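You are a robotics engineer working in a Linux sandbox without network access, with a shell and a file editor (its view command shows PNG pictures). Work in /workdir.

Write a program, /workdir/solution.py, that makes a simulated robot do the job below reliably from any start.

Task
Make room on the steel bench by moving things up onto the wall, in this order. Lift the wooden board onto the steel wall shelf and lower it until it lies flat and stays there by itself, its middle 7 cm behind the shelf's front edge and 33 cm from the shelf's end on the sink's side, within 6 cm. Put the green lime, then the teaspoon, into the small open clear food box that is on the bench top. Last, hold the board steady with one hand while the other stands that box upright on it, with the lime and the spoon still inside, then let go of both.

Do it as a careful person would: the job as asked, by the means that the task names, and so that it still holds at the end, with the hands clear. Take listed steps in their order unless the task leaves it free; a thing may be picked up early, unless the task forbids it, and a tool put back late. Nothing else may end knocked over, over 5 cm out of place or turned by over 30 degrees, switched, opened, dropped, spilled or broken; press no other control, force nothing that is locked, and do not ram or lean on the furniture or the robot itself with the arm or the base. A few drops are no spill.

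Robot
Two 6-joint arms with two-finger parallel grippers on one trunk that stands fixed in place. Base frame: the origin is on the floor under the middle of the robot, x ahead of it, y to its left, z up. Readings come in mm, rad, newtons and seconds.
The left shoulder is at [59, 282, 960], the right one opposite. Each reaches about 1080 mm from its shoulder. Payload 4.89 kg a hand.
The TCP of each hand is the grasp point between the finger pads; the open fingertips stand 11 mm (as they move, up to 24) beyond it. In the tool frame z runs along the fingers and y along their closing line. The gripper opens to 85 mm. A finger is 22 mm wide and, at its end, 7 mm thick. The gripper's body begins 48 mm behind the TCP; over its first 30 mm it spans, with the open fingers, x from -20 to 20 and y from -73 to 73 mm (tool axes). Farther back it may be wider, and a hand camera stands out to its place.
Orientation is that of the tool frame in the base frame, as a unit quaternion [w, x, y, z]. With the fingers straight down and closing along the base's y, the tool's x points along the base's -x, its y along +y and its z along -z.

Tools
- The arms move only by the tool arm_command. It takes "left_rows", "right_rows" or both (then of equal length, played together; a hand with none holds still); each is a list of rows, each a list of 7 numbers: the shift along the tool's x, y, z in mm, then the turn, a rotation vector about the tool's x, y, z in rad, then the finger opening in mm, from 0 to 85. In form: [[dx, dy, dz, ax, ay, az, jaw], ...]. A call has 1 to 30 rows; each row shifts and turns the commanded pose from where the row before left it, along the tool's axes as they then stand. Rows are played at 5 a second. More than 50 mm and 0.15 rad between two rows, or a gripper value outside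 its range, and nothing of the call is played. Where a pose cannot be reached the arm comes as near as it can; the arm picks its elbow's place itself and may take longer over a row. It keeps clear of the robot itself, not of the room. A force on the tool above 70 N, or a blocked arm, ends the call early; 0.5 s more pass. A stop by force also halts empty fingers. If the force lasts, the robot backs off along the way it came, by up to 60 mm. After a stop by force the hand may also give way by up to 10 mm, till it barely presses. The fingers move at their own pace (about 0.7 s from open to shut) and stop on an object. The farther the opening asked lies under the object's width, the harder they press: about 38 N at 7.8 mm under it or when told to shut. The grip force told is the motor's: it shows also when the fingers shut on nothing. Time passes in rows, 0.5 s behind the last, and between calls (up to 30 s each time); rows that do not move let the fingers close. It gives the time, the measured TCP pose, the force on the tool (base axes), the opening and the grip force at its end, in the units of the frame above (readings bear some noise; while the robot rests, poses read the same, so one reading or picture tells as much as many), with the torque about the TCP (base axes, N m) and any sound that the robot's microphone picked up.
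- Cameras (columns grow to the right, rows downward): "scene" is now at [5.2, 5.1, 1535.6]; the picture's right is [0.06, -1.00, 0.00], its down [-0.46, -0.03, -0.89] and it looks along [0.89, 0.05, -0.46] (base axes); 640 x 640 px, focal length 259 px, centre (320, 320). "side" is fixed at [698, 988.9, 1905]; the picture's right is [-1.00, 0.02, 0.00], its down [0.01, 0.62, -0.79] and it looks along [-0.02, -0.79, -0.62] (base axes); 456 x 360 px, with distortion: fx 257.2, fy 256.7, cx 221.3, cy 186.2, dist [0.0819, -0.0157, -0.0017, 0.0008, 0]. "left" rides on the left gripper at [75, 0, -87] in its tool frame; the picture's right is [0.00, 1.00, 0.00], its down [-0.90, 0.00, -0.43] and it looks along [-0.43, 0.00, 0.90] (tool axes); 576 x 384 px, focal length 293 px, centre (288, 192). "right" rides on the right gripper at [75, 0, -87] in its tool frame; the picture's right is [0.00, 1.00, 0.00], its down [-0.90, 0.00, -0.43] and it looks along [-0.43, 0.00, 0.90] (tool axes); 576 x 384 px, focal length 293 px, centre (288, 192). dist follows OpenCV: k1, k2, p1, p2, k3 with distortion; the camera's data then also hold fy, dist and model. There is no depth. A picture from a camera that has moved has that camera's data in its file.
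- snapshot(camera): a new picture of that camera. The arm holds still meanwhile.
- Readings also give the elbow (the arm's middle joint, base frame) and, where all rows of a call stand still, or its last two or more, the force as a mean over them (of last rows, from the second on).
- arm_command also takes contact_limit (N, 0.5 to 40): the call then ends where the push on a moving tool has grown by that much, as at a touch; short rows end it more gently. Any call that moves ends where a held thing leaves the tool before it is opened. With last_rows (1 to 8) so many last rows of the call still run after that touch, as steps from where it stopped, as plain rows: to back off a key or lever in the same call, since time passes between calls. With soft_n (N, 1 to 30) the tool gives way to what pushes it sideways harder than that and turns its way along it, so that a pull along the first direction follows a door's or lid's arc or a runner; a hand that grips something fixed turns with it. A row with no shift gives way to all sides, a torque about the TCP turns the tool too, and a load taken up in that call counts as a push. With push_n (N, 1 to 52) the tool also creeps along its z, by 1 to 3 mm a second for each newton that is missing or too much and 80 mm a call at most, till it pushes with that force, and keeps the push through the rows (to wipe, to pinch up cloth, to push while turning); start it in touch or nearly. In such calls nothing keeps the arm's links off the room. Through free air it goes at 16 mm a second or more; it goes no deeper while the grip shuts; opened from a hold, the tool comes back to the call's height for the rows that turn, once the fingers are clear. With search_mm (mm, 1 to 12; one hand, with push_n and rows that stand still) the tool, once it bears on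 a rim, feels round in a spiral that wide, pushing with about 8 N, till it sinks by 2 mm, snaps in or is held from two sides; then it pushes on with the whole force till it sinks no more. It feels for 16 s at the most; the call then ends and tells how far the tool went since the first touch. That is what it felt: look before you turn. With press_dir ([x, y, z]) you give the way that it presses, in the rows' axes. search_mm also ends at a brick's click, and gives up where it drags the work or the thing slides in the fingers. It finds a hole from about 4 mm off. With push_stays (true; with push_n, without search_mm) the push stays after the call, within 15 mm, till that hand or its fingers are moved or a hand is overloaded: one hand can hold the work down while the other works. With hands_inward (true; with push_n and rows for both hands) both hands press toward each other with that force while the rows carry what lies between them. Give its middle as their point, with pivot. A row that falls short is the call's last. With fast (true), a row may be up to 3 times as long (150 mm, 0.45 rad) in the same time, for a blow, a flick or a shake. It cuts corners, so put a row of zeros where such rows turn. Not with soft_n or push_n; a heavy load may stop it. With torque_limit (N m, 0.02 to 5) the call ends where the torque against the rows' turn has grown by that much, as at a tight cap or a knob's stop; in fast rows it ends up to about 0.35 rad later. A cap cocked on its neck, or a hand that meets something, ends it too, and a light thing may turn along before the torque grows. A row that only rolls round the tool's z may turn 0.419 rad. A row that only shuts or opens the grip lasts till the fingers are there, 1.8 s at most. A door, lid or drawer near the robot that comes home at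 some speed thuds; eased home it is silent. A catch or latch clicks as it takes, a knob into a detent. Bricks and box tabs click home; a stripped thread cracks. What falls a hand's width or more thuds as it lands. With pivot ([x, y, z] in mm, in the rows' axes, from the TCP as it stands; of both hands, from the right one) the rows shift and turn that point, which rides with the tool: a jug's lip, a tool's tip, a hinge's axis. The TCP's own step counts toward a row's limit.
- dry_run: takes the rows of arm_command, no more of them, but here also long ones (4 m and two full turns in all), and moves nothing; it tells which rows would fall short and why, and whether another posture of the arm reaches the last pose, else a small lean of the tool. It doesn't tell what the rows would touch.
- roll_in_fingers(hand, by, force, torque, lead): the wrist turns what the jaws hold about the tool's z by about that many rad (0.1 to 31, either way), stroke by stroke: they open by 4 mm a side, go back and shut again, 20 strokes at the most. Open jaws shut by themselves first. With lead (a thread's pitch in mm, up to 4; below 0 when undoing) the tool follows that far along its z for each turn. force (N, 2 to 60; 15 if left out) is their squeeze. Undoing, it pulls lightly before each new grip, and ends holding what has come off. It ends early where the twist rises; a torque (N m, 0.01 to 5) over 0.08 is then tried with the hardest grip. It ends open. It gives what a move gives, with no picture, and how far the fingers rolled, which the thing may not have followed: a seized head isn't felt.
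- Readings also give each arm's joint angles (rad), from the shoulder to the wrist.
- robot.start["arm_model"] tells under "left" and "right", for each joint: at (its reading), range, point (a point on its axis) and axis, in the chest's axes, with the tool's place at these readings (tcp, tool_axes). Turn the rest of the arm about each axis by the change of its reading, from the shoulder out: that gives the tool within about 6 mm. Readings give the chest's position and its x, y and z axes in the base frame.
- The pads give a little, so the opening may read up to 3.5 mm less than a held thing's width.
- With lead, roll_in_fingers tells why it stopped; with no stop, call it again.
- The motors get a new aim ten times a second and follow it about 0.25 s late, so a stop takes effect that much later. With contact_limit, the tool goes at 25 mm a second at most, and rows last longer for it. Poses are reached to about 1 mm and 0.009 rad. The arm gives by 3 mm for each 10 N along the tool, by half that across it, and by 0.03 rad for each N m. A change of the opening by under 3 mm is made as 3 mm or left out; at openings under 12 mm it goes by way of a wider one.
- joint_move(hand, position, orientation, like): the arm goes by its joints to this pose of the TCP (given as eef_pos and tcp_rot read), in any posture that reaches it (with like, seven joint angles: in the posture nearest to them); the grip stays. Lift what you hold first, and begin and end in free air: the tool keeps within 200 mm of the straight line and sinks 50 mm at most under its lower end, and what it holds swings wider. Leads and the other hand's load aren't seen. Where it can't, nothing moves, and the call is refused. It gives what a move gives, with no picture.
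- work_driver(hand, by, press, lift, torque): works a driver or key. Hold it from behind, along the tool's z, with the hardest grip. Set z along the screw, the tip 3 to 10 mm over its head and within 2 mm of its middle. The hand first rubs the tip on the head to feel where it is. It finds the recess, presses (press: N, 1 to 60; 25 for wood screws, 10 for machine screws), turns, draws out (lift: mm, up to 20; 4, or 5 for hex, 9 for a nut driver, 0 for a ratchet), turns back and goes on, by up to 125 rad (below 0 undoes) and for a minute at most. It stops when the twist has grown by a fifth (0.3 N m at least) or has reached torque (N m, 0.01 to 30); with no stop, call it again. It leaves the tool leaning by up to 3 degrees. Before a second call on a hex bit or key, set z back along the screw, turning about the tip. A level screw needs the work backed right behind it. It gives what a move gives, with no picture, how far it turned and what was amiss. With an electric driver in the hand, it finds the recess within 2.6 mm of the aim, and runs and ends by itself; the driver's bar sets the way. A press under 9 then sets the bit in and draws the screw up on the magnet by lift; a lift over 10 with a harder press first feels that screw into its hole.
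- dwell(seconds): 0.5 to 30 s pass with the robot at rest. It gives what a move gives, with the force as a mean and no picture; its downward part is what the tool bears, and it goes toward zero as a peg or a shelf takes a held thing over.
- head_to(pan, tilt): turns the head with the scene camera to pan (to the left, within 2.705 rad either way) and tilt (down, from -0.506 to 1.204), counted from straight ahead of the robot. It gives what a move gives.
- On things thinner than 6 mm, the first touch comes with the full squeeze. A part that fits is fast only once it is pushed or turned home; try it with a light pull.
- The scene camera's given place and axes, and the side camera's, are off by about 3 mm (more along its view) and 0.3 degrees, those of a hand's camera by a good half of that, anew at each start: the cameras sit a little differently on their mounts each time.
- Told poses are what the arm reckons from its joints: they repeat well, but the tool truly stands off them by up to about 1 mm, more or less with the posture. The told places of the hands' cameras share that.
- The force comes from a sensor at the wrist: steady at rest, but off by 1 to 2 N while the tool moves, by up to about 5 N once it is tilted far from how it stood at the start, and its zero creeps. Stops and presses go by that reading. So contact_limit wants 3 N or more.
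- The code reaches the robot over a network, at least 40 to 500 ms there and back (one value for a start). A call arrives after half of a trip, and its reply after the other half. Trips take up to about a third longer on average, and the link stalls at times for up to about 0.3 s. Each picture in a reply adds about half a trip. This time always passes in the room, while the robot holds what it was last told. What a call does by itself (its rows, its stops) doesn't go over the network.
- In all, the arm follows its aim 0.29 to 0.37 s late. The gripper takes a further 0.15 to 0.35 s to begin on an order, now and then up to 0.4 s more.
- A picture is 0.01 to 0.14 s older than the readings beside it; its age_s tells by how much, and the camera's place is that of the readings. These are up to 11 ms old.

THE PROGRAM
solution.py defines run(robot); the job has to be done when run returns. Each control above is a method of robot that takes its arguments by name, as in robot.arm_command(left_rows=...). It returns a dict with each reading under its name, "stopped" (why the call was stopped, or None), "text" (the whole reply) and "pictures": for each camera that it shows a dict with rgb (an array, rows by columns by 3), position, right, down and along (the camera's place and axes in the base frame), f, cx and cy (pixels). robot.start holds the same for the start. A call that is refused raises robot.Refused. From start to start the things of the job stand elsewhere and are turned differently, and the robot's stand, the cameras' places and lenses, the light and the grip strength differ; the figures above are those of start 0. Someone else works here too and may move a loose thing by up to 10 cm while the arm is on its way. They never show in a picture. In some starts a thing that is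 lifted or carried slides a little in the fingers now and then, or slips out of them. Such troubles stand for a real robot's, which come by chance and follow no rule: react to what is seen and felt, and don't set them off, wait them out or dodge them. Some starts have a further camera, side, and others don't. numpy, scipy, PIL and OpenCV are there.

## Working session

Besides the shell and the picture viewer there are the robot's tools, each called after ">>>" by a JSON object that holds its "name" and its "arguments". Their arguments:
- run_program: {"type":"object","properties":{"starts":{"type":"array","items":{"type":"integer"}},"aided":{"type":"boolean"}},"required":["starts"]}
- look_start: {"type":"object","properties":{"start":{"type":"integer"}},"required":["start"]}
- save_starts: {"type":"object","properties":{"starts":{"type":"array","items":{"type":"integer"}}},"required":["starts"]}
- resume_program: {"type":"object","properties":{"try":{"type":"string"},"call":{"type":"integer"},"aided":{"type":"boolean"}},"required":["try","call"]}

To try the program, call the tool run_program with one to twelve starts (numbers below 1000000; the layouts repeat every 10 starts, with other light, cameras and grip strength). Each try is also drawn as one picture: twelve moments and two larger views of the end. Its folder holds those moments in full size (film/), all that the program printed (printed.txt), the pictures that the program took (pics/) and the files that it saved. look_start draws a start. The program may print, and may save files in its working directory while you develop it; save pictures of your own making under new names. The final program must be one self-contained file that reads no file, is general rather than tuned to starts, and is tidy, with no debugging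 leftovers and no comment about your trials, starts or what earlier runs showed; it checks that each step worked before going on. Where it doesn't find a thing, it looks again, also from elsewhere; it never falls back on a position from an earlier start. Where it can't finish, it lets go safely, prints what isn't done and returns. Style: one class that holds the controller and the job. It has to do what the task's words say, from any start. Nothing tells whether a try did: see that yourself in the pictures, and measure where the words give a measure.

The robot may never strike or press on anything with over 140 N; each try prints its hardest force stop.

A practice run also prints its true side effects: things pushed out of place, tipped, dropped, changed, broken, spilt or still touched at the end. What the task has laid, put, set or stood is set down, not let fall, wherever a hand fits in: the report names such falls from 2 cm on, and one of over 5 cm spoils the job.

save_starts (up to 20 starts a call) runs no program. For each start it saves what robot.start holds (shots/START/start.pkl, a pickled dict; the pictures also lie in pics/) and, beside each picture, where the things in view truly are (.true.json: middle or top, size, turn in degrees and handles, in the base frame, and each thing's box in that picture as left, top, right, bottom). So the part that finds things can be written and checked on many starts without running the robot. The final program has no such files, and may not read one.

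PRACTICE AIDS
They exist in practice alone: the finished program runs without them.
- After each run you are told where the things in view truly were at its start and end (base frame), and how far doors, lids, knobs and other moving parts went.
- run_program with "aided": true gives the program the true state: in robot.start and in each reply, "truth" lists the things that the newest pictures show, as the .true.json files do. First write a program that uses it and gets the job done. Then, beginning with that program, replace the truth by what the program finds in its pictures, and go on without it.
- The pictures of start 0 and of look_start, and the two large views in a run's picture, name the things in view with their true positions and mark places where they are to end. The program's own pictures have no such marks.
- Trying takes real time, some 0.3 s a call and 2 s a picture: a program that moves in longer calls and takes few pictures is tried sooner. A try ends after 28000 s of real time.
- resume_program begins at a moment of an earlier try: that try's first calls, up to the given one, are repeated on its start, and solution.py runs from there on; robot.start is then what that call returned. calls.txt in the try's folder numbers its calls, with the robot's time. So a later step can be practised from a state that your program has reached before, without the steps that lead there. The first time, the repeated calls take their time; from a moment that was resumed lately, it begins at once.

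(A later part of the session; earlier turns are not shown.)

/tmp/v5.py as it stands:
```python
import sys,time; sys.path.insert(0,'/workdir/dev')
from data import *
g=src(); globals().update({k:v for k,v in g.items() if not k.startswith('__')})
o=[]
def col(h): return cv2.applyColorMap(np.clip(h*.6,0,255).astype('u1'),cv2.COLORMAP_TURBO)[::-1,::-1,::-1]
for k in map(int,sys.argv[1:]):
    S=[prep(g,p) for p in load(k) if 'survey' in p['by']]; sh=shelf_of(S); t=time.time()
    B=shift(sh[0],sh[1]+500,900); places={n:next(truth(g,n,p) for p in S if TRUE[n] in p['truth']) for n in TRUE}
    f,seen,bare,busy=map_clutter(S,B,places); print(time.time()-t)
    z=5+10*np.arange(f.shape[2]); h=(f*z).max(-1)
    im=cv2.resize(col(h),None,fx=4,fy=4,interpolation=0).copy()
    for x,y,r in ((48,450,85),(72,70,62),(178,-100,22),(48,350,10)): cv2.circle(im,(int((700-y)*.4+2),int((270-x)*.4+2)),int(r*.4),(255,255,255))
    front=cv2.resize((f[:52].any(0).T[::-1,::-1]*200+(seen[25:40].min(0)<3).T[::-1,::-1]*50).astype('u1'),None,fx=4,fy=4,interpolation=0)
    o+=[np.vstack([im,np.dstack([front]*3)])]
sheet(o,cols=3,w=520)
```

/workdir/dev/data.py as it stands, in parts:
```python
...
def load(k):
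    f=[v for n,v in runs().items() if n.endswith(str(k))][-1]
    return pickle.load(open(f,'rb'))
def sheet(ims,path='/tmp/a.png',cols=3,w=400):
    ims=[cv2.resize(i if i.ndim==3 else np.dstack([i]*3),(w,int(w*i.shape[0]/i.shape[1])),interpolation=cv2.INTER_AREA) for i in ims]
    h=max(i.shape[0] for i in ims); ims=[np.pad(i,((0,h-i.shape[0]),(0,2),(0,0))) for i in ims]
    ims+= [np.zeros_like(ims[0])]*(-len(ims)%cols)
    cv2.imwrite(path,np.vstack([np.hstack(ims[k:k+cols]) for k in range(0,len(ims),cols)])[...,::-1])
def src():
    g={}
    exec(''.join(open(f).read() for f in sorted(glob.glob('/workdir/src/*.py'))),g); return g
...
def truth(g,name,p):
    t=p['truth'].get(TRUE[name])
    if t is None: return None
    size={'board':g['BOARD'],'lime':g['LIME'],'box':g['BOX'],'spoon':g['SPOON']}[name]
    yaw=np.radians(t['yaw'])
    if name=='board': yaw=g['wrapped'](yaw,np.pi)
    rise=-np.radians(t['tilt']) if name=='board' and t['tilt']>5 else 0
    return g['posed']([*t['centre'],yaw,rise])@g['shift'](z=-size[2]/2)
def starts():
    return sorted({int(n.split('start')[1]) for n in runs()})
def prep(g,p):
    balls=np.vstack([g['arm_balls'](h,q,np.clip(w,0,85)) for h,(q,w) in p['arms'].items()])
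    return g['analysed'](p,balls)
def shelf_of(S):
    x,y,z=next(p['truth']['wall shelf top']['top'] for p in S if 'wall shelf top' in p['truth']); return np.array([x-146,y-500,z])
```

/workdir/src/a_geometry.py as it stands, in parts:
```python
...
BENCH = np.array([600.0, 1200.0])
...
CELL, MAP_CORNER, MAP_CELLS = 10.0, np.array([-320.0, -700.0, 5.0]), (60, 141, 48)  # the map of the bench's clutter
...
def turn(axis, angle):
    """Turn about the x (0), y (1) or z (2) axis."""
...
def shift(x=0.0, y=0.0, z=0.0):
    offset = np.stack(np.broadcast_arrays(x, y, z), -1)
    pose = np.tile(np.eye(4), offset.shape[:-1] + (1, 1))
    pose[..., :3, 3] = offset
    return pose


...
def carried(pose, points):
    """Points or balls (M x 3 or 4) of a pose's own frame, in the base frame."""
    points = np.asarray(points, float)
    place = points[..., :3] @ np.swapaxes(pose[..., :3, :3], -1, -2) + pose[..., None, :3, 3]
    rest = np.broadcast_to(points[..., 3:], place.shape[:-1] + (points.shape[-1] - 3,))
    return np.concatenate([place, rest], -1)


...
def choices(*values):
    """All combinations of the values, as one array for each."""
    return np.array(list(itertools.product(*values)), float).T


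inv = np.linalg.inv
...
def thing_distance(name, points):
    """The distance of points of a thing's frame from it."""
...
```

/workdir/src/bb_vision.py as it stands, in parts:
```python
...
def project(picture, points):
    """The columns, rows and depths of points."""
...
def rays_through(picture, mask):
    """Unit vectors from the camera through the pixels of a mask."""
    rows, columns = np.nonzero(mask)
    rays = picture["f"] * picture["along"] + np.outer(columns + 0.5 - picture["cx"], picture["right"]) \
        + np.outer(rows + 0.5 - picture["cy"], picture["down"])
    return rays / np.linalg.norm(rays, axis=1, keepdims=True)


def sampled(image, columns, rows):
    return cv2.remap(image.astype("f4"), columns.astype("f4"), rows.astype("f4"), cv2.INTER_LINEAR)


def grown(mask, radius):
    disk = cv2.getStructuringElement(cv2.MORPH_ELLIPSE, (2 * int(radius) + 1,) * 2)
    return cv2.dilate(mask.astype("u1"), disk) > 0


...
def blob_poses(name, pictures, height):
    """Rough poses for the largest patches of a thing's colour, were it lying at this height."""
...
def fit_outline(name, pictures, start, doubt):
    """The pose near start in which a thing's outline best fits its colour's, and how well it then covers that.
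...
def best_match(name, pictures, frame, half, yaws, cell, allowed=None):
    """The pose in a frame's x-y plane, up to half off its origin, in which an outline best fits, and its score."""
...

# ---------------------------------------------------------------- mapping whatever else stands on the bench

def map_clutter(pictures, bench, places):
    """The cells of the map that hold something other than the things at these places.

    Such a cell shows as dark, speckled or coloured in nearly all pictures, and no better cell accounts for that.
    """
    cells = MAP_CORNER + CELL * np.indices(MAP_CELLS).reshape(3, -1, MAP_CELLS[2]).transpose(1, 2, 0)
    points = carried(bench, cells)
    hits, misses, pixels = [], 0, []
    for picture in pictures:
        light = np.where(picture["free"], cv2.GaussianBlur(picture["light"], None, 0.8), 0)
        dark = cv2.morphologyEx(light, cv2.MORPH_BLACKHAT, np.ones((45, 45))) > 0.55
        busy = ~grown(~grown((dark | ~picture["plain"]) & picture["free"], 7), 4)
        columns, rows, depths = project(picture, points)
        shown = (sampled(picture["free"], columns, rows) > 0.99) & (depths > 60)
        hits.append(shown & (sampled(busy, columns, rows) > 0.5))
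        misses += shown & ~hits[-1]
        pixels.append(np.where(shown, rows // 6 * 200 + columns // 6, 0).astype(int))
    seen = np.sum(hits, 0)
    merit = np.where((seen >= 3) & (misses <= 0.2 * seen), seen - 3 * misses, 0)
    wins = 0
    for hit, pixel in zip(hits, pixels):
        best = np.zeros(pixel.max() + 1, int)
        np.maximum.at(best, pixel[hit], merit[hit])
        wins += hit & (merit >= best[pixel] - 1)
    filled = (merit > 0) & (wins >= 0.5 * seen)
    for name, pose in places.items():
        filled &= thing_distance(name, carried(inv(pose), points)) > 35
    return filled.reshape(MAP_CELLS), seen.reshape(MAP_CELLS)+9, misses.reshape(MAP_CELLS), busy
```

```bash
cd /workdir && grep -i -h "slip\|left the" runs/003_start{10,19,30,9}/log.txt runs/016_start11{1,8}/log.txt | cut -c1-260 | head -12; grep " truth" runs/013_start11{0,3}/log.txt | cut -c1-140 | head -50
```

```text
up y0 d34 t 90.3 stop stopped in row 5 (right hand): the held thing left the tool; the commanded pose is now the measured one p [ 547.1 -120.8  939.3] dp [0. 0. 0.] dR [0. 0. 0.] F [-0.8, 1.3, -7.8] M [0.19, 1.12, -0.12] w 22.4 37.8
up y0 d34 t 88.5 stop stopped in row 6 (right hand): the held thing left the tool; the commanded pose is now the measured one p [ 494.  -192.5  924.6] dp [0. 0. 0.] dR [0. 0. 0.] F [4.3, 0.6, -11.9] M [-0.22, -0.31, -0.33] w 22.0 36.0
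up y0 d34 t 88.7 stop stopped in row 7 (right hand): the held thing left the tool; the commanded pose is now the measured one p [ 551.6 -120.4  947.2] dp [0. 0. 0.] dR [0. 0. 0.] F [-1.0, -0.1, -2.5] M [-0.06, 0.77, 0.18] w 24.4 28.9
up y0 d34 t 83.2 stop stopped in row 5 (right hand): the held thing left the tool; the commanded pose is now the measured one p [ 501.9 -171.3  939.9] dp [0. 0. 0.] dR [0. 0. 0.] F [-0.9, -2.2, -1.3] M [0.15, 0.91, 0.52] w 24.0 23.9
   t239.8 n6 SHORT stopped in row 6 (right hand): the held thing left the tool; the commanded pose is now the measured one  right p[ 407. -376.  930.] q[-0.26 -0.28  2.38  2.1   1.57  1.71] F[-0.3, 0.3, -0.8] M[-0.05, -0.05, 0.02] w47.3 g3.0
   t324.6 n6 SHORT stopped in row 6 (right hand): the held thing left the tool; the commanded pose is now the measured one  right p[ 446. -445.  929.] q[-0.42 -0.16  2.29  2.12  1.57  2.75] F[0.4, -0.2, -0.4] M[0.04, 0.05, 0.0] w48.9 g1.8
runs/013_start110/log.txt: truth board [660.0, -167.0, 911.0] 180.0 0 [900.0, 922.0]
runs/013_start110/log.txt: truth board [660.0, -167.0, 911.0] 180.0 0 [900.0, 922.0]
runs/013_start110/log.txt: truth box [675.0, 69.0, 930.0] -30.0 0 [900.0, 961.0]
runs/013_start110/log.txt: truth lime [663.0, -390.0, 923.0] -137.0 0 [900.0, 946.0]
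runs/013_start110/log.txt: truth spoon [651.0, 523.0, 907.0] -11.0 0 [900.0, 914.0]
runs/013_start110/log.txt: truth board [660.0, -167.0, 911.0] 180.0 0 [900.0, 922.0]
runs/013_start110/log.txt: truth board [700.0, -168.0, 1013.0] -180.0 35 [899.0, 1126.0]
runs/013_start110/log.txt: truth board [919.0, -148.0, 1421.0] -179.0 0 [1410.0, 1432.0]
runs/013_start110/log.txt: truth lime [663.0, -390.0, 923.0] -137.0 0 [900.0, 946.0]
runs/013_start110/log.txt: truth box [675.0, 69.0, 930.0] -30.0 0 [900.0, 961.0]
runs/013_start110/log.txt: truth lime [695.0, 57.0, 927.0] -120.0 0 [904.0, 950.0]
runs/013_start110/log.txt: truth spoon [651.0, 523.0, 907.0] -11.0 0 [900.0, 914.0]
runs/013_start110/log.txt: truth box [675.0, 69.0, 930.0] -30.0 0 [900.0, 961.0]
runs/013_start110/log.txt: truth spoon [671.0, 72.0, 939.0] 150.0 33 [895.0, 982.0]
runs/013_start110/log.txt: truth board [919.0, -148.0, 1421.0] -179.0 0 [1410.0, 1432.0]
runs/013_start110/log.txt: truth box [675.0, 69.0, 930.0] -30.0 0 [900.0, 961.0]
runs/013_start110/log.txt: truth board [919.0, -148.0, 1421.0] -179.0 0 [1410.0, 1432.0]
runs/013_start113/log.txt: truth board [410.0, -67.0, 911.0] 180.0 0 [900.0, 922.0]
runs/013_start113/log.txt: truth board [410.0, -67.0, 911.0] 180.0 0 [900.0, 922.0]
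runs/013_start113/log.txt: truth box [339.0, 427.0, 930.0] -80.0 0 [900.0, 961.0]
runs/013_start113/log.txt: truth lime [386.0, -347.0, 923.0] -73.0 0 [900.0, 946.0]
runs/013_start113/log.txt: truth spoon [508.0, 358.0, 907.0] 81.0 0 [900.0, 914.0]
runs/013_start113/log.txt: truth board [410.0, -67.0, 911.0] 180.0 0 [900.0, 922.0]
runs/013_start113/log.txt: truth board [450.0, -68.0, 1013.0] -180.0 35 [899.0, 1126.0]
runs/013_start113/log.txt: truth board [664.0, -40.0, 1421.0] -175.0 0 [1410.0, 1432.0]
runs/013_start113/log.txt: truth box [339.0, 427.0, 930.0] -80.0 0 [900.0, 961.0]
runs/013_start113/log.txt: truth lime [386.0, -347.0, 923.0] -73.0 0 [900.0, 946.0]
runs/013_start113/log.txt: truth box [511.0, -1.0, 930.0] -150.0 0 [900.0, 961.0]
runs/013_start113/log.txt: truth lime [530.0, 11.0, 927.0] -64.0 0 [904.0, 950.0]
runs/013_start113/log.txt: truth spoon [508.0, 358.0, 907.0] 81.0 0 [900.0, 914.0]
runs/013_start113/log.txt: truth box [511.0, -1.0, 930.0] -150.0 0 [900.0, 961.0]
runs/013_start113/log.txt: truth spoon [509.0, -3.0, 941.0] -161.0 35 [895.0, 986.0]
runs/013_start113/log.txt: truth board [664.0, -40.0, 1421.0] -175.0 0 [1410.0, 1432.0]
runs/013_start113/log.txt: truth box [511.0, -1.0, 930.0] -150.0 0 [900.0, 961.0]
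runs/013_start113/log.txt: truth board [664.0, -41.0, 1421.0] -175.0 0 [1410.0, 1432.0]
```

```bash
cd /workdir && for s in 111 118; do grep -B6 -A8 "left the tool" runs/016_start$s/log.txt | dev/lg | cut -c1-170; echo; done; grep -c "" runs/*/printed.txt | tail -5; grep -l "moved\|omeone" runs/*/*.txt | head
```

```text
 truth lime [407.0, -376.0, 923.0] -113.0 0 [900.0, 946.0]
 t230.7 n2 R p[ 407 -376 974.] F[-0.2, 0.3, -0.3] M[-0.03, -0.04, 0.02] w85.3 g0.2
 t233.5 n8 R p[ 407 -376 929.] F[0.1, 0.6, -0.3] M[-0.07, 0.01, 0.01] w85.3 g0.0
close R lime
 t235.9 n6 R p[ 407 -376 929.] F[-0.1, 0.5, -0.2] M[-0.06, -0.02, 0.0] w53.3 g0.0
 t237.8 n6 R p[ 407 -376 929.] F[-0.3, 0.6, -0.5] M[-0.08, -0.04, 0.0] w49.1 g0.0
 t239.8 n6 SHORT stopped in row 6 (R hand): the held thing L the tool; the commanded pose is now the measured one R p[ 407 -376 930.] F[-0.3, 0.3, -0.8] M[-0.05, -0.05, 0
 t241.8 n6 R p[ 407 -376 930.] F[-0.2, 0.6, -0.3] M[-0.07, -0.04, 0.0] w45.2 g9.9
 t243.7 n6 R p[ 407 -376 955.] F[-0.1, 0.6, -1.3] M[-0.05, 0.0, 0.01] w45.2 g10.2
set_down lime [452.74 134.67 910.5 1.04 0 ]
carry lime [452.74 134.67 971.5 1.04 0 ]
 t250.6 n28 R p[ 382 138 1035.] F[-0.1, 0.5, -1.3] M[-0.07, -0.03, 0.0] w45.2 g10.0
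 t252.6 n6 R p[ 452 135 1000.] F[-0.7, 0.3, -1.0] M[-0.04, -0.12, 0.03] w45.2 g10.2
 t255.9 n11 R p[454 135 948.] F[-0.1, 0.4, -0.9] M[-0.06, -0.02, 0.04] w45.2 g10.5
 t258.3 n8 R p[454 135 940.] F[-0.3, 0.8, -0.9] M[-0.12, -0.05, 0.03] w45.2 g10.0

 truth lime [448.0, -447.0, 923.0] -2.0 0 [900.0, 946.0]
 t314.1 n2 R p[ 447 -446 975.] F[0.6, 0.4, -0.6] M[-0.05, 0.07, -0.01] w85.3 g0.1
 t317.2 n8 R p[ 446 -445 929.] F[0.2, 0.2, -0.5] M[-0.02, 0.02, -0.01] w85.3 g0.0
close R lime
 t320.0 n6 R p[ 446 -445 929.] F[0.2, 0.2, -0.2] M[-0.02, 0.02, 0.0] w53.2 g0.0
 t322.3 n6 R p[ 446 -445 929.] F[0.2, 0.5, -0.8] M[-0.07, 0.02, -0.01] w49.1 g0.1
 t324.6 n6 SHORT stopped in row 6 (R hand): the held thing L the tool; the commanded pose is now the measured one R p[ 446 -445 929.] F[0.4, -0.2, -0.4] M[0.04, 0.05, 0.0
 t327.2 n6 R p[ 446 -445 930.] F[0.6, 0.3, 0.4] M[-0.01, 0.07, -0.01] w45.1 g10.4
 t329.5 n6 R p[ 446 -445 954.] F[-0.1, 0.1, -1.5] M[-0.01, -0.01, -0.02] w45.1 g10.7
set_down lime [540.78 12 911 1.86 0 ]
carry lime [540.78 12 972 1.86 0 ]
 t339.1 n35 R p[ 499 -52 1030.] F[0.2, 0.1, -1.6] M[-0.03, 0.01, -0.01] w45.1 g9.7
 t341.8 n8 R p[ 540 10 1000.] F[0.2, -0.3, -1.4] M[0.04, 0.0, -0.01] w45.1 g9.8
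 t345.4 n11 R p[540 10 947.] F[0.4, 0.2, -0.8] M[-0.02, 0.05, -0.01] w45.1 g10.6
 t348.1 n8 R p[539 10 939.] F[0.1, 0.5, -0.9] M[-0.07, 0.03, 0.0] w45.1 g9.9

runs/016_start112/printed.txt:0
runs/016_start114/printed.txt:0
runs/016_start115/printed.txt:0
runs/016_start117/printed.txt:0
runs/016_start118/printed.txt:0
runs/007_start101/printed.txt
runs/007_start103/printed.txt
```

```bash
cd /workdir && cat runs/007_start101/printed.txt | cut -c1-300 | head; cat runs/007_start103/printed.txt | cut -c1-300| head; for s in 101 103; do grep -n " truth\|^take\|^close\|^release\|^fetch" runs/007_start$s/log.txt | cut -c1-110; echo; done; ls runs | wc -l; ls runs | cut -c1-3 | uniq -c
```

```text
Traceback (most recent call last):
  File "solution.py", line 13, in run
    g.jm(h,e-40*d+[0,0,200],R,True)
    ~~~~^^^^^^^^^^^^^^^^^^^^^^^^^^^
  File "/workdir/dev/h.py", line 35, in jm
    s.last=s.r.joint_move(hand=h,position=[float(v) for v in p],orientation=Rq(R),like=[float(v) for v in np.insert(q,2,0)])
Traceback (most recent call last):
  File "solution.py", line 13, in run
    g.jm(h,e-40*d+[0,0,200],R,True)
    ~~~~^^^^^^^^^^^^^^^^^^^^^^^^^^^
  File "/workdir/dev/h.py", line 35, in jm
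    s.last=s.r.joint_move(hand=h,position=[float(v) for v in p],orientation=Rq(R),like=[float(v) for v in np.insert(q,2,0)])


44
      1 002
      6 003
      1 004
      1 005
     10 006
      2 007
      1 008
      1 009
      1 010
      1 011
      1 012
     10 013
      1 014
      1 015
      6 016
```

```bash
cd /workdir && grep -h "moved\|omeone" runs/007_start10*/printed.txt | cut -c1-300; ls runs/002* runs/004* runs/005* runs/003_start9; ls; for d in runs/00[2345]*; do echo $d; grep -i -h "truth\|moved" $d/log.txt 2>/dev/null | cut -c1-200 | head -4; done
```

```text
Refused: it found no way there; nothing moved
Refused: it found no way there; nothing moved
runs/002_start0:
calls.txt
film
film.png
pics
printed.txt
solution.py

runs/003_start9:
calls.txt
film
film.png
log.txt
pics
printed.txt
solution.py

runs/004_start20:
calls.txt
film
film.png
log.txt
pics
printed.txt
solution.py

runs/005_start20:
calls.txt
film
film.png
log.txt
pics
printed.txt
solution.py
dev
pics
runs
shots
solution.py
src
start0
runs/002_start0
runs/003_start10
runs/003_start19
runs/003_start20
runs/003_start29
runs/003_start30
runs/003_start9
runs/004_start20
runs/005_start20
```

```bash
cd /workdir && python - <<'E'
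s=open('src/bb_vision.py').read()
a=s.index('def map_clutter')
s=s[:a]+'''def busy_pixels(picture, bench):
    """Masks of the dark, speckled or coloured pixels, and of the pixels that tell whether something stands there."""
    light = np.where(picture["free"], cv2.GaussianBlur(picture["light"], None, 0.8), 0)
    dark = cv2.morphologyEx(light, cv2.MORPH_BLACKHAT, np.ones((45, 45))) > 0.55
    busy = ~grown(~grown((dark | ~picture["plain"]) & picture["free"], 7), 4)
    origin, rays = carried(inv(bench), [picture["position"]])[0], rays_through(picture, busy) @ bench[:3, :3]
    lengths = np.minimum((BENCH[0] / 2 - origin[0]) / np.maximum(rays[:, 0], 1e-6),
                         origin[2] / np.maximum(-rays[:, 2], 1e-6))
    telling = picture["free"].copy()
    telling[busy] &= (origin[:2] + lengths[:, None] * rays[:, :2] > -BENCH / 2).all(-1)  # not the floor or the sink
    return busy, telling


def map_clutter(pictures, bench, places):
    """The cells of the map that hold something other than the things at these places.

    Such a cell shows as busy in nearly all pictures, and no better cell accounts for that.
    """
    cells = MAP_CORNER + CELL * np.indices(MAP_CELLS).reshape(3, -1, MAP_CELLS[2]).transpose(1, 2, 0)
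    points = carried(bench, cells)
    hits, misses, pixels = [], 0, []
    for picture in pictures:
        busy, telling = busy_pixels(picture, bench)
        columns, rows, depths = project(picture, points)
        shown = (sampled(telling, columns, rows) > 0.99) & (depths > 60)
        hits.append(shown & (sampled(busy, columns, rows) > 0.5))
        misses += shown & ~hits[-1]
        pixels.append(np.where(shown, rows // 6 * 200 + columns // 6, 0).astype(int))
    seen = np.sum(hits, 0)
    merit = np.where((seen >= 3) & (misses <= 0.2 * seen), seen - 3 * misses, 0)
    wins = 0
    for hit, pixel in zip(hits, pixels):
        best = np.zeros(pixel.max() + 1, int)
        np.maximum.at(best, pixel[hit], merit[hit])
        wins += hit & (merit >= best[pixel] - 1)
    filled = (merit > 0) & (wins >= 0.5 * seen) & (cells[..., 2] > 40)
    for name, pose in places.items():
        filled &= thing_distance(name, carried(inv(pose), points)) > 35
    labels, _ = ndimage.label(filled.reshape(MAP_CELLS))
    return (labels > 0) & (np.bincount(labels.ravel()) > SPECK)[labels]
'''
s=s.replace('# ---------------------------------------------------------------- mapping whatever else stands on the bench\n','# ---------------------------------------------------------------- mapping whatever else stands on the bench\n\nSPECK = 40  # cells; a smaller cluster is a chance crossing of rays\n\n')
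open('src/bb_vision.py','w').write(s)
t=open('/tmp/v5.py').read()
t=t.replace("f,seen,bare,busy=map","f=map").replace("+(seen[25:40].min(0)<3).T[::-1,::-1]*50","")
open('/tmp/v5.py','w').write(t)
E
export OMP_NUM_THREADS=1; python /tmp/v5.py 110 111 112 113 114 115 116 118 119 | tail -1
```

```text
1.629223108291626
```

View /tmp/a.png

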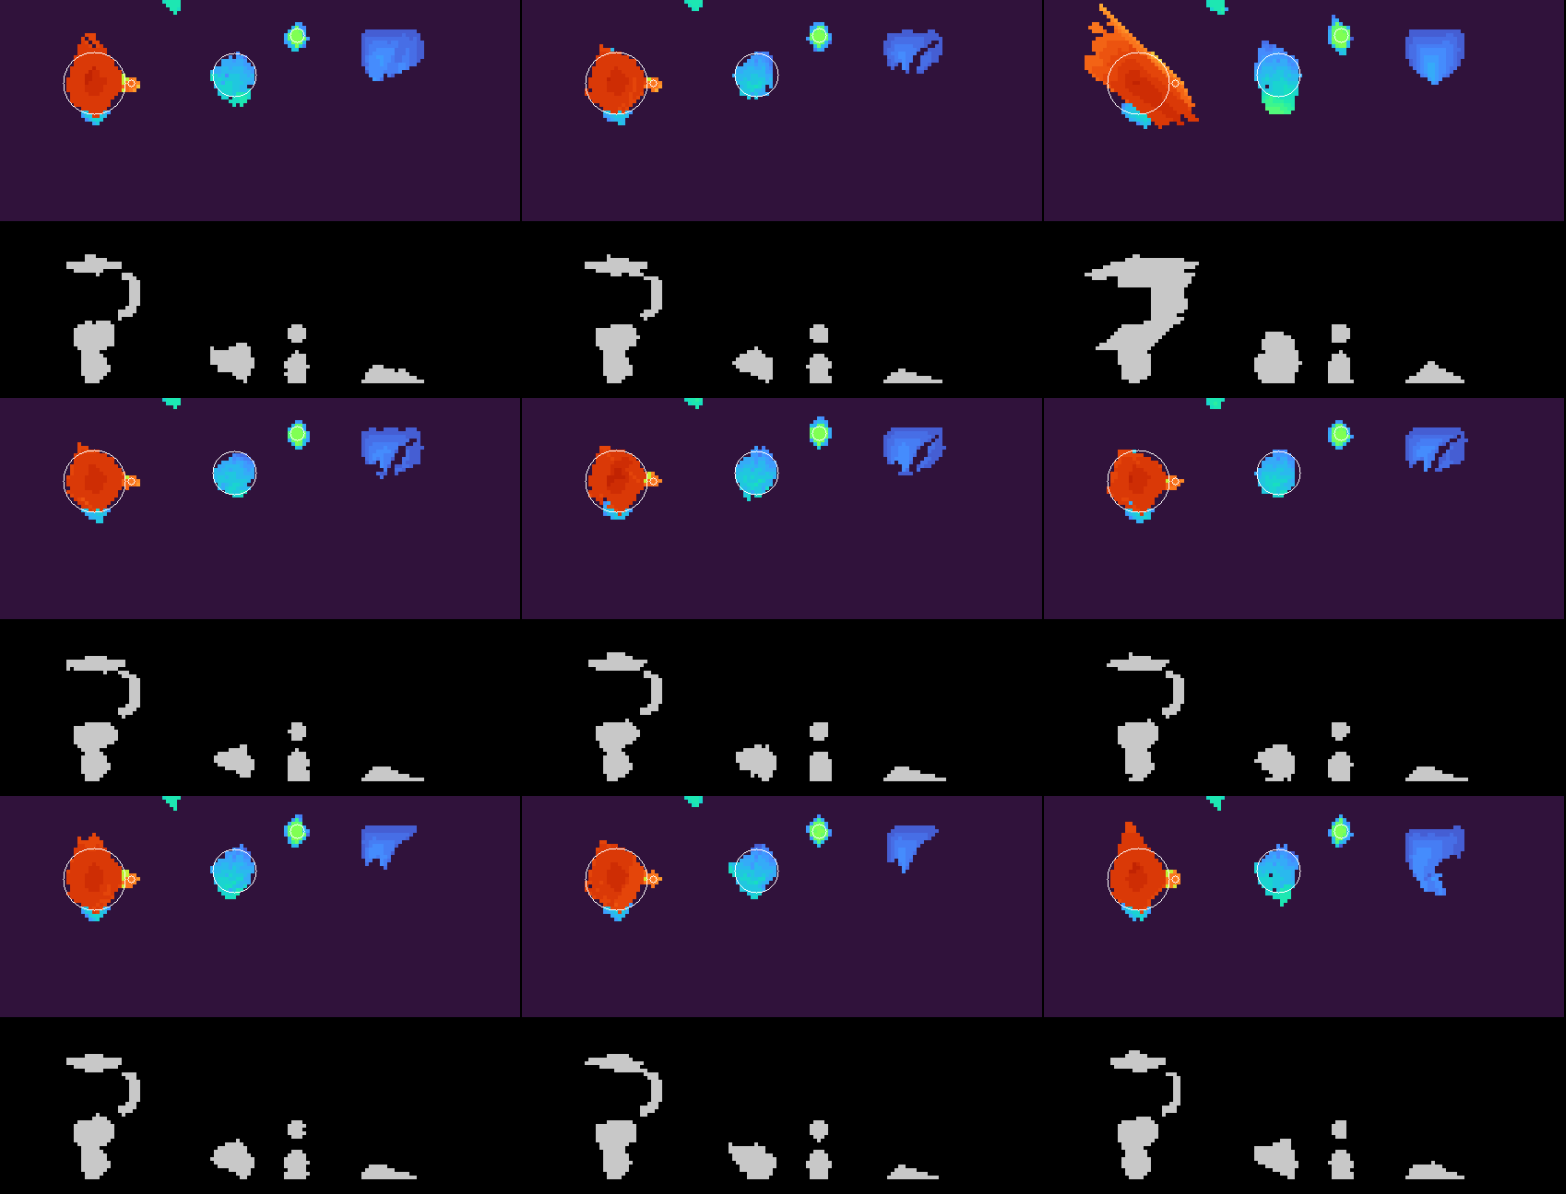

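```bash
cd /workdir && cat > /tmp/v7.py <<'E'
import sys,time; sys.path.insert(0,'/workdir/dev')
from data import *
g=src(); globals().update({k:v for k,v in g.items() if not k.startswith('__')})
o=[]
for k in map(int,sys.argv[1:]):
    S=[prep(g,p) for p in load(k) if 'survey' in p['by']]; sh=shelf_of(S); B=shift(sh[0],sh[1]+500,900)
    print({n:(t.get('centre'),t.get('size')) for p in S[:1] for n,t in p['truth'].items() if 'pest' in n or 'mort' in n})
    for p in S:
        c,r,d=project(p,carried(B,[(72,100,120)])[0]); 
        if d<50 or not (0<c<576 and 0<r<384 or p['camera']=='scene'): continue
        busy,tel=busy_pixels(p,B); im=p['rgb'].copy()
        im[busy&grown(~busy,1)]=(0,255,0); im[~tel]//=2
        w=int(130*p['f']/d); im=np.pad(im,((300,300),(300,300),(0,0))); o.append(im[int(r)+300-w:int(r)+300+w,int(c)+300-w:int(c)+300+w])
sheet(o,cols=8,w=190)
E
python /tmp/v7.py 111 114
```

```text
{}
{}
```

View /tmp/a.png

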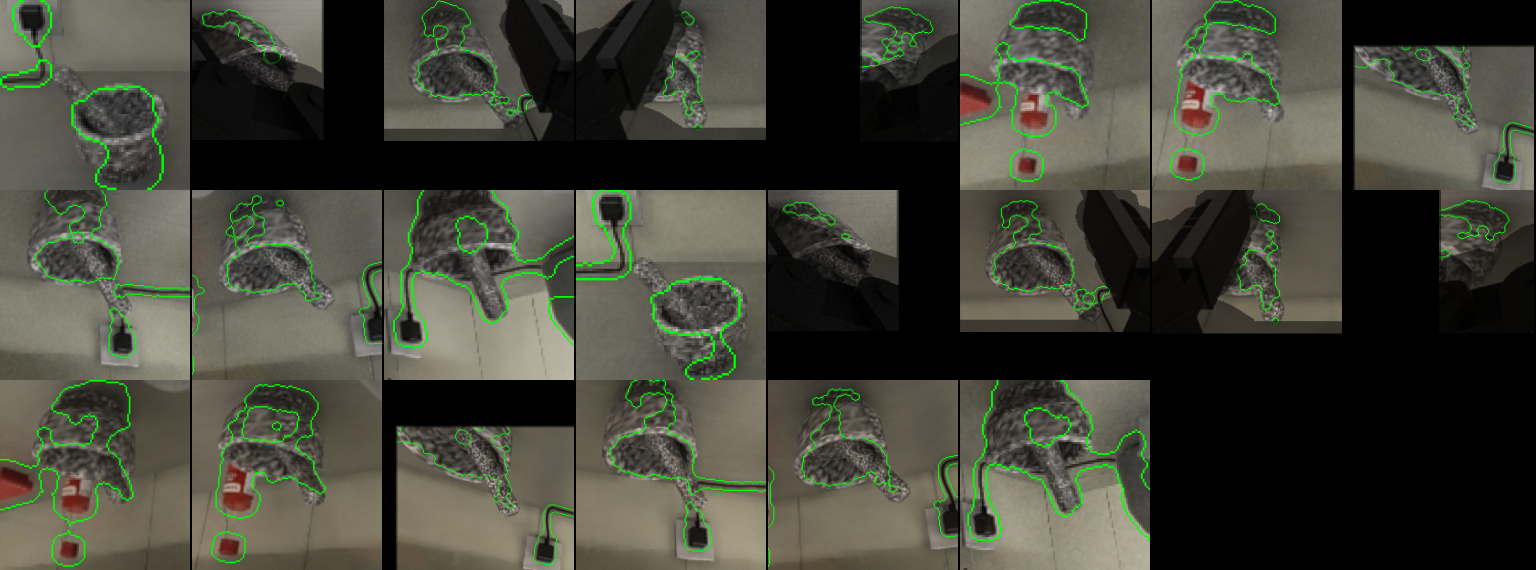

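```bash
cd /workdir && python - <<'E'
s=open('src/bb_vision.py').read()
s=s.replace('''    busy = ~grown(~grown((dark | ~picture["plain"]) & picture["free"], 7), 4)
''','''    grain = cv2.cornerMinEigenVal(cv2.GaussianBlur(picture["light"], None, 0.6), 5)
    speckled = grain > max(7 * np.median(grain), 4e-4)
    busy = ~grown(~grown((dark | speckled | ~picture["plain"]) & picture["free"], 7), 5)
''')
open('src/bb_vision.py','w').write(s)
E
export OMP_NUM_THREADS=1; python /tmp/v7.py 111 114; cp /tmp/a.png /tmp/b.png;  python /tmp/v5.py 110 111 112 113 114 115 116 118 119 | tail -1; python -c "
import cv2,numpy as np
a=cv2.imread('/tmp/a.png');b=cv2.imread('/tmp/b.png');b=cv2.resize(b,(a.shape[1],b.shape[0]));c=np.vstack([b,a]);cv2.imwrite('/tmp/a.png',cv2.resize(c,None,fx=.75,fy=.75,interpolation=cv2.INTER_AREA))"
```

```text
{}
{}
2.6278066635131836
```

View /tmp/a.png

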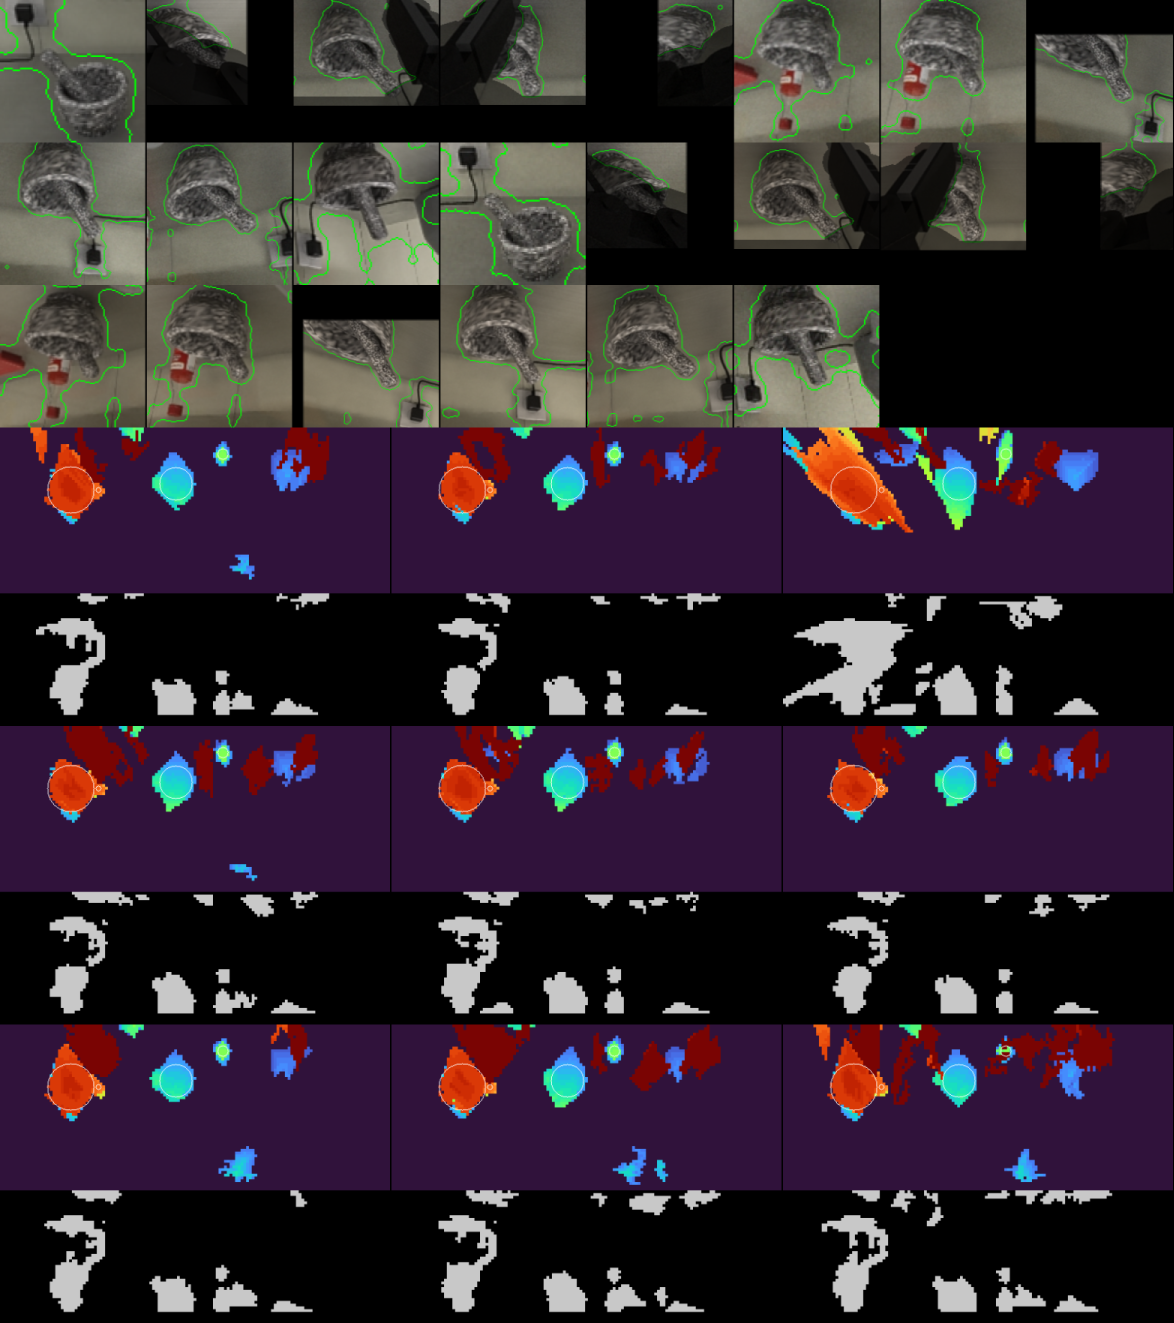

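```bash
cd /workdir && python - <<'E'
s=open('src/bb_vision.py').read()
s=s.replace('''    speckled = grain > max(7 * np.median(grain), 4e-4)
    busy = ~grown(~grown((dark | speckled | ~picture["plain"]) & picture["free"], 7), 5)
''','''    speckled = ~grown((grain < max(10 * np.median(grain), 8e-4)) | picture["board"], 4)
    busy = ~grown(~grown((dark | speckled | ~picture["plain"]) & picture["free"], 7), 4)
''')
open('src/bb_vision.py','w').write(s)
E
export OMP_NUM_THREADS=1; python /tmp/v7.py 111 114; cp /tmp/a.png /tmp/b.png;  python /tmp/v5.py 110 111 112 113 114 115 116 118 119 | tail -1; python -c "
import cv2,numpy as np
a=cv2.imread('/tmp/a.png');b=cv2.imread('/tmp/b.png');b=cv2.resize(b,(a.shape[1],b.shape[0]));c=np.vstack([b,a]);cv2.imwrite('/tmp/a.png',cv2.resize(c,None,fx=.75,fy=.75,interpolation=cv2.INTER_AREA))"
```

```text
{}
{}
2.205009698867798
```

View /tmp/a.png

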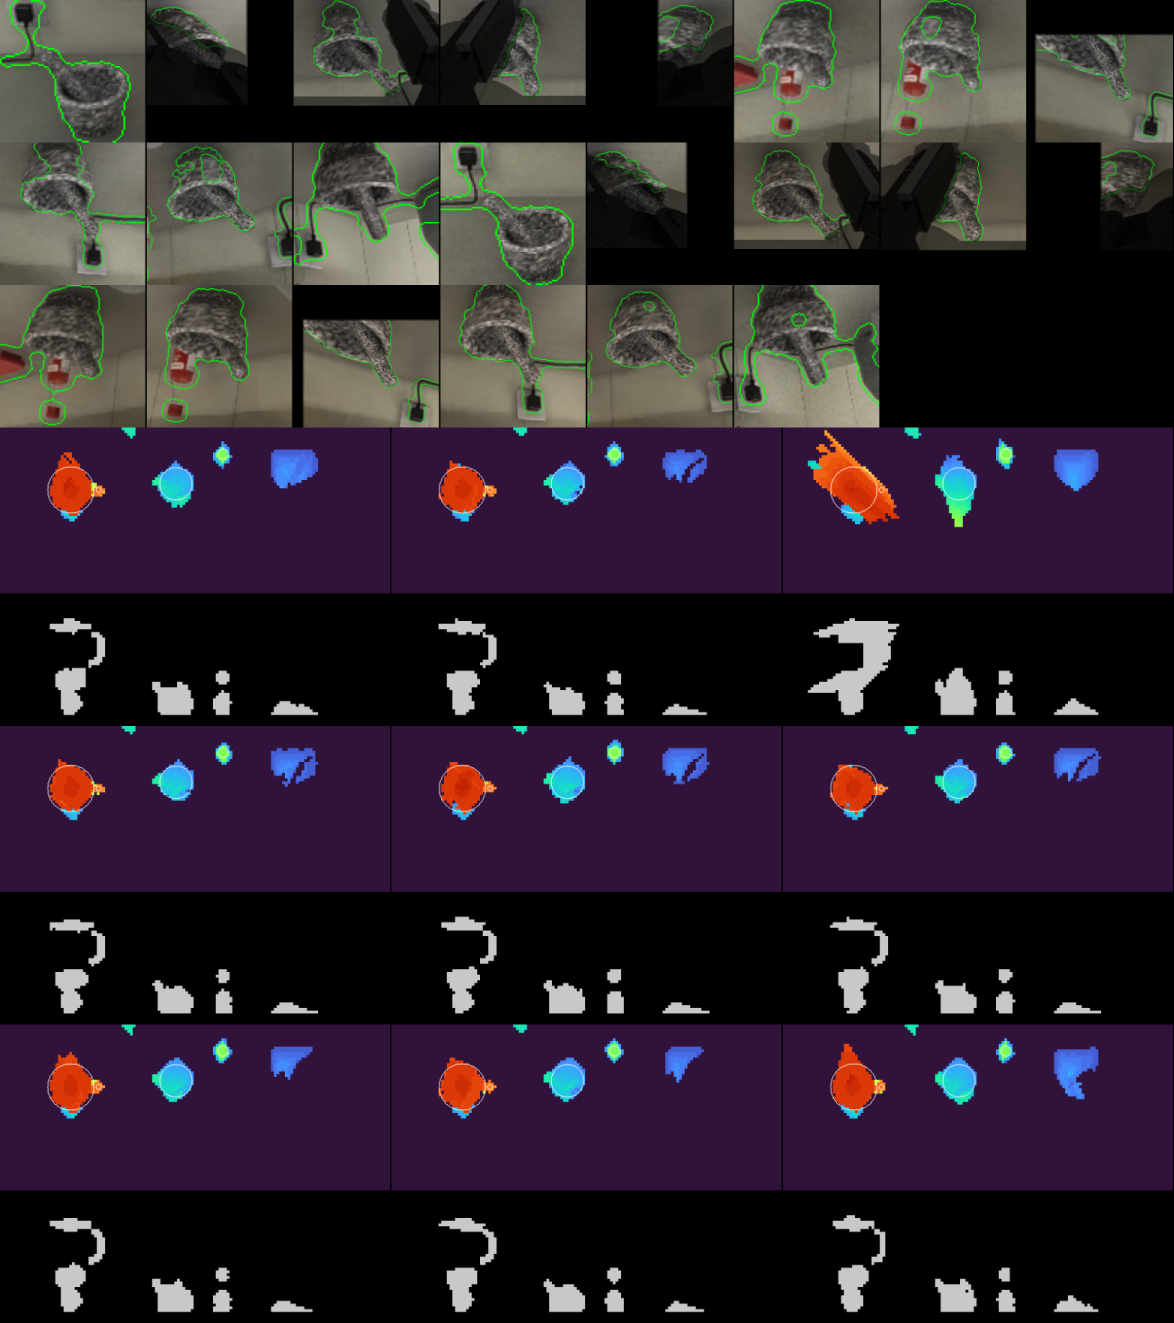

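```bash
cd /workdir && cat > /tmp/v8.py <<'E'
import sys,time; sys.path.insert(0,'/workdir/dev')
from data import *
g=src(); globals().update({k:v for k,v in g.items() if not k.startswith('__')})
np.set_printoptions(suppress=True,precision=1,linewidth=200)
def spoon_in(pics,box):
    end,slope=choices((0,np.pi),(0.15,0.35,0.55))
    frames=box@turn(2,end)@shift(z=5+65*np.sin(slope))@turn(1,slope)
    return max((best_match('spoon',pics,f,(20,22),np.linspace(-.4,.4,9),2.5) for f in frames),key=lambda r:r[1])
for k in starts():
    S=load(k); o=[]
    for p in S:
        tag='L' if 'see_inside' in p['by'] and not p['inside'] else 'S' if 'see_inside' in p['by'] else 'E' if p['by'][0]=='run' and p['camera']=='right' else 'T' if p['by'][:2]==['take','stand_box'] else None
        if not tag or 'food box' not in p['truth']: continue
        B=truth(g,'box',p); q=prep(g,p); P,s=spoon_in([q],B); T=p['truth'].get('teaspoon')
        L,l=max([fit_outline('lime',[q],b,3) for b in [B@shift(z=4)]+blob_poses('lime',[q],B[2,3]+4)],key=lambda r:r[1]); TL=truth(g,'lime',p)
        b,bs=best_match('box',[q],B@shift(z=61),(100,100),np.arange(0,np.pi,np.radians(5)),2.5)
        o+=[f"|{tag} sp {s:.2f}", '' if tag=='L' or not T else round(np.linalg.norm(P[:3,3]-T['centre'])), f'li {l:.2f}', TL is not None and round(np.linalg.norm(L[:2,3]-TL[:2,3])), f'bx {bs:.2f}',round(np.linalg.norm(b[:2,3]-B[:2,3]))]
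    print(k,*o)
E
export OMP_NUM_THREADS=1; python /tmp/v8.py; grep -A4 "^slide_board" runs/013_start11{0,3,6,9}/log.txt runs/016_start11{1,2}/log.txt -h | dev/lg | cut -c1-150 | grep -v "^release\|^--"
```

```text
110 |L sp 0.16  li 0.91 1 bx 0.29 4 |S sp 0.51 5 li 0.81 3 bx 0.46 3 |T sp 0.30 25 li 0.45 25 bx 0.14 58 |E sp 0.27 34 li 0.47 34 bx 0.09 112
111 |L sp 0.12  li 0.95 2 bx 0.25 3 |S sp 0.27 25 li 0.82 4 bx 0.33 0 |T sp 0.15 35 li 0.95 4 bx 0.33 0 |E sp 0.30 29 li 0.27 6 bx 0.17 2
112 |L sp 0.10  li 0.97 1 bx 0.27 0 |S sp 0.49 2 li 0.82 0 bx 0.51 4 |T sp 0.36 38 li 0.73 7 bx 0.20 6 |E sp 0.24 6 li 0.79 10 bx 0.12 60
113 |L sp 0.18  li 0.97 1 bx 0.30 3 |S sp 0.52 14 li 0.82 1 bx 0.41 3 |T sp 0.38 17 li 0.85 8 bx 0.20 2 |E sp 0.26 37 li 0.56 10 bx 0.10 8
114 |L sp 0.21  li 0.94 1 bx 0.20 4 |S sp 0.47 8 li 0.83 5 bx 0.56 4 |T sp 0.32 20 li 0.84 5 bx 0.21 6 |E sp 0.21 6 li 0.85 11 bx 0.13 64
115 |L sp 0.22  li 0.96 3 bx 0.26 6 |S sp 0.45 25 li 0.78 2 bx 0.42 3 |T sp 0.27 25 li 0.72 4 bx 0.19 59 |E sp 0.18 27 li 0.81 5 bx 0.09 70
116 |L sp 0.35  li 0.94 2 bx 0.33 0 |S sp 0.55 8 li 0.80 1 bx 0.46 2 |T sp 0.38 6 li 0.76 8 bx 0.13 94 |E sp 0.26 3 li 0.03 71 bx 0.11 107
117 |L sp 0.26  li 0.96 1 bx 0.22 6 |S sp 0.31 18 li 0.83 5 bx 0.37 3 |T sp 0.34 14 li 0.76 11 bx 0.18 61 |E sp 0.14 11 li 0.93 5 bx 0.07 4
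118 |L sp 0.08  li 0.96 1 bx 0.30 3 |S sp 0.42 25 li 0.77 3 bx 0.41 3 |T sp 0.29 15 li 0.75 5 bx 0.16 8 |E sp 0.25 4 li 0.70 10 bx 0.15 8
119 |L sp 0.11  li 0.94 1 bx 0.27 2 |S sp 0.44 25 li 0.78 2 bx 0.39 4 |T sp 0.35 16 li 0.71 6 bx 0.20 64 |E sp 0.33 25 li 0.53 54 bx 0.11 10
slide_board R
 t187.7 n14 R p[ 769 -229 1426.] F[0.7, -3.1, -11.1] M[-0.46, -0.49, 0.31] w22.1 g39.9
 t189.9 n7 SHORT stopped in row 7 (R hand) CONTACT R p[ 769 -229 1421.] F[2.4, -2.2, -7.8] M[-0.47, -0.35, -0.05] w22.1 g39.5
 t193.3 n6 R p[ 769 -229 1420.] F[2.0, -3.4, -2.7] M[-0.19, -0.48, 0.34] w52.8 g0.0
slide_board R
 t173.0 n14 R p[ 517 -134 1425.] F[-2.5, -2.7, -4.4] M[-0.19, 0.45, 0.19] w21.9 g29.9
 t175.0 n7 SHORT stopped in row 7 (R hand) CONTACT R p[ 517 -134 1422.] F[-1.2, -1.0, -1.4] M[-0.33, 0.47, -0.1] w21.9 g30.2
 t177.6 n6 R p[ 517 -134 1422.] F[-0.5, -1.4, 3.0] M[-0.15, 0.44, 0.15] w51.7 g0.2
slide_board R
 t174.6 n14 R p[ 620 -176 1426.] F[0.5, -0.5, -6.2] M[0.28, 0.16, 0.21] w22.1 g33.9
 t177.1 n7 SHORT stopped in row 7 (R hand) CONTACT R p[ 621 -176 1421.] F[3.6, 0.6, -3.0] M[0.35, 0.31, 0.06] w22.1 g33.6
 t179.5 n6 R p[ 621 -176 1421.] F[2.6, -0.1, 1.2] M[0.01, 0.23, 0.05] w51.5 g0.0
slide_board R
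 t213.4 n14 R p[ 717 -282 1426.] F[1.6, -3.7, -8.4] M[0.17, -0.22, 0.45] w22.0 g21.6
 t216.1 n7 SHORT stopped in row 7 (R hand) CONTACT R p[ 717 -282 1422.] F[2.0, -3.5, -5.8] M[0.26, -0.3, 0.58] w22.0 g21.8
 t219.2 n6 R p[ 717 -282 1422.] F[3.6, -3.5, -0.9] M[-0.01, -0.22, 0.4] w51.5 g0.0
slide_board R
 t180.3 n14 R p[ 516 -105 1426.] F[1.7, -2.3, -6.5] M[0.0, 0.22, 0.52] w22.1 g40.7
 t182.4 n7 R p[ 516 -105 1421.] F[1.7, -2.8, -3.7] M[-0.17, 0.21, 0.63] w22.1 g39.7
 t185.0 n6 R p[ 516 -105 1421.] F[3.8, -2.6, 1.0] M[-0.04, 0.14, 0.52] w52.8 g0.0
slide_board R
 t175.8 n14 R p[ 462 -88 1426.] F[-4.6, -0.9, -9.1] M[0.2, -0.09, -0.15] w22.1 g37.7
 t178.3 n7 SHORT stopped in row 7 (R hand) CONTACT R p[ 462 -88 1421.] F[-3.0, 0.1, -8.0] M[0.53, -0.61, -0.46] w22.1 g37.9
 t180.6 n6 R p[ 462 -88 1421.] F[-3.0, -0.6, -2.1] M[0.09, -0.27, -0.25] w52.9 g0.0
```

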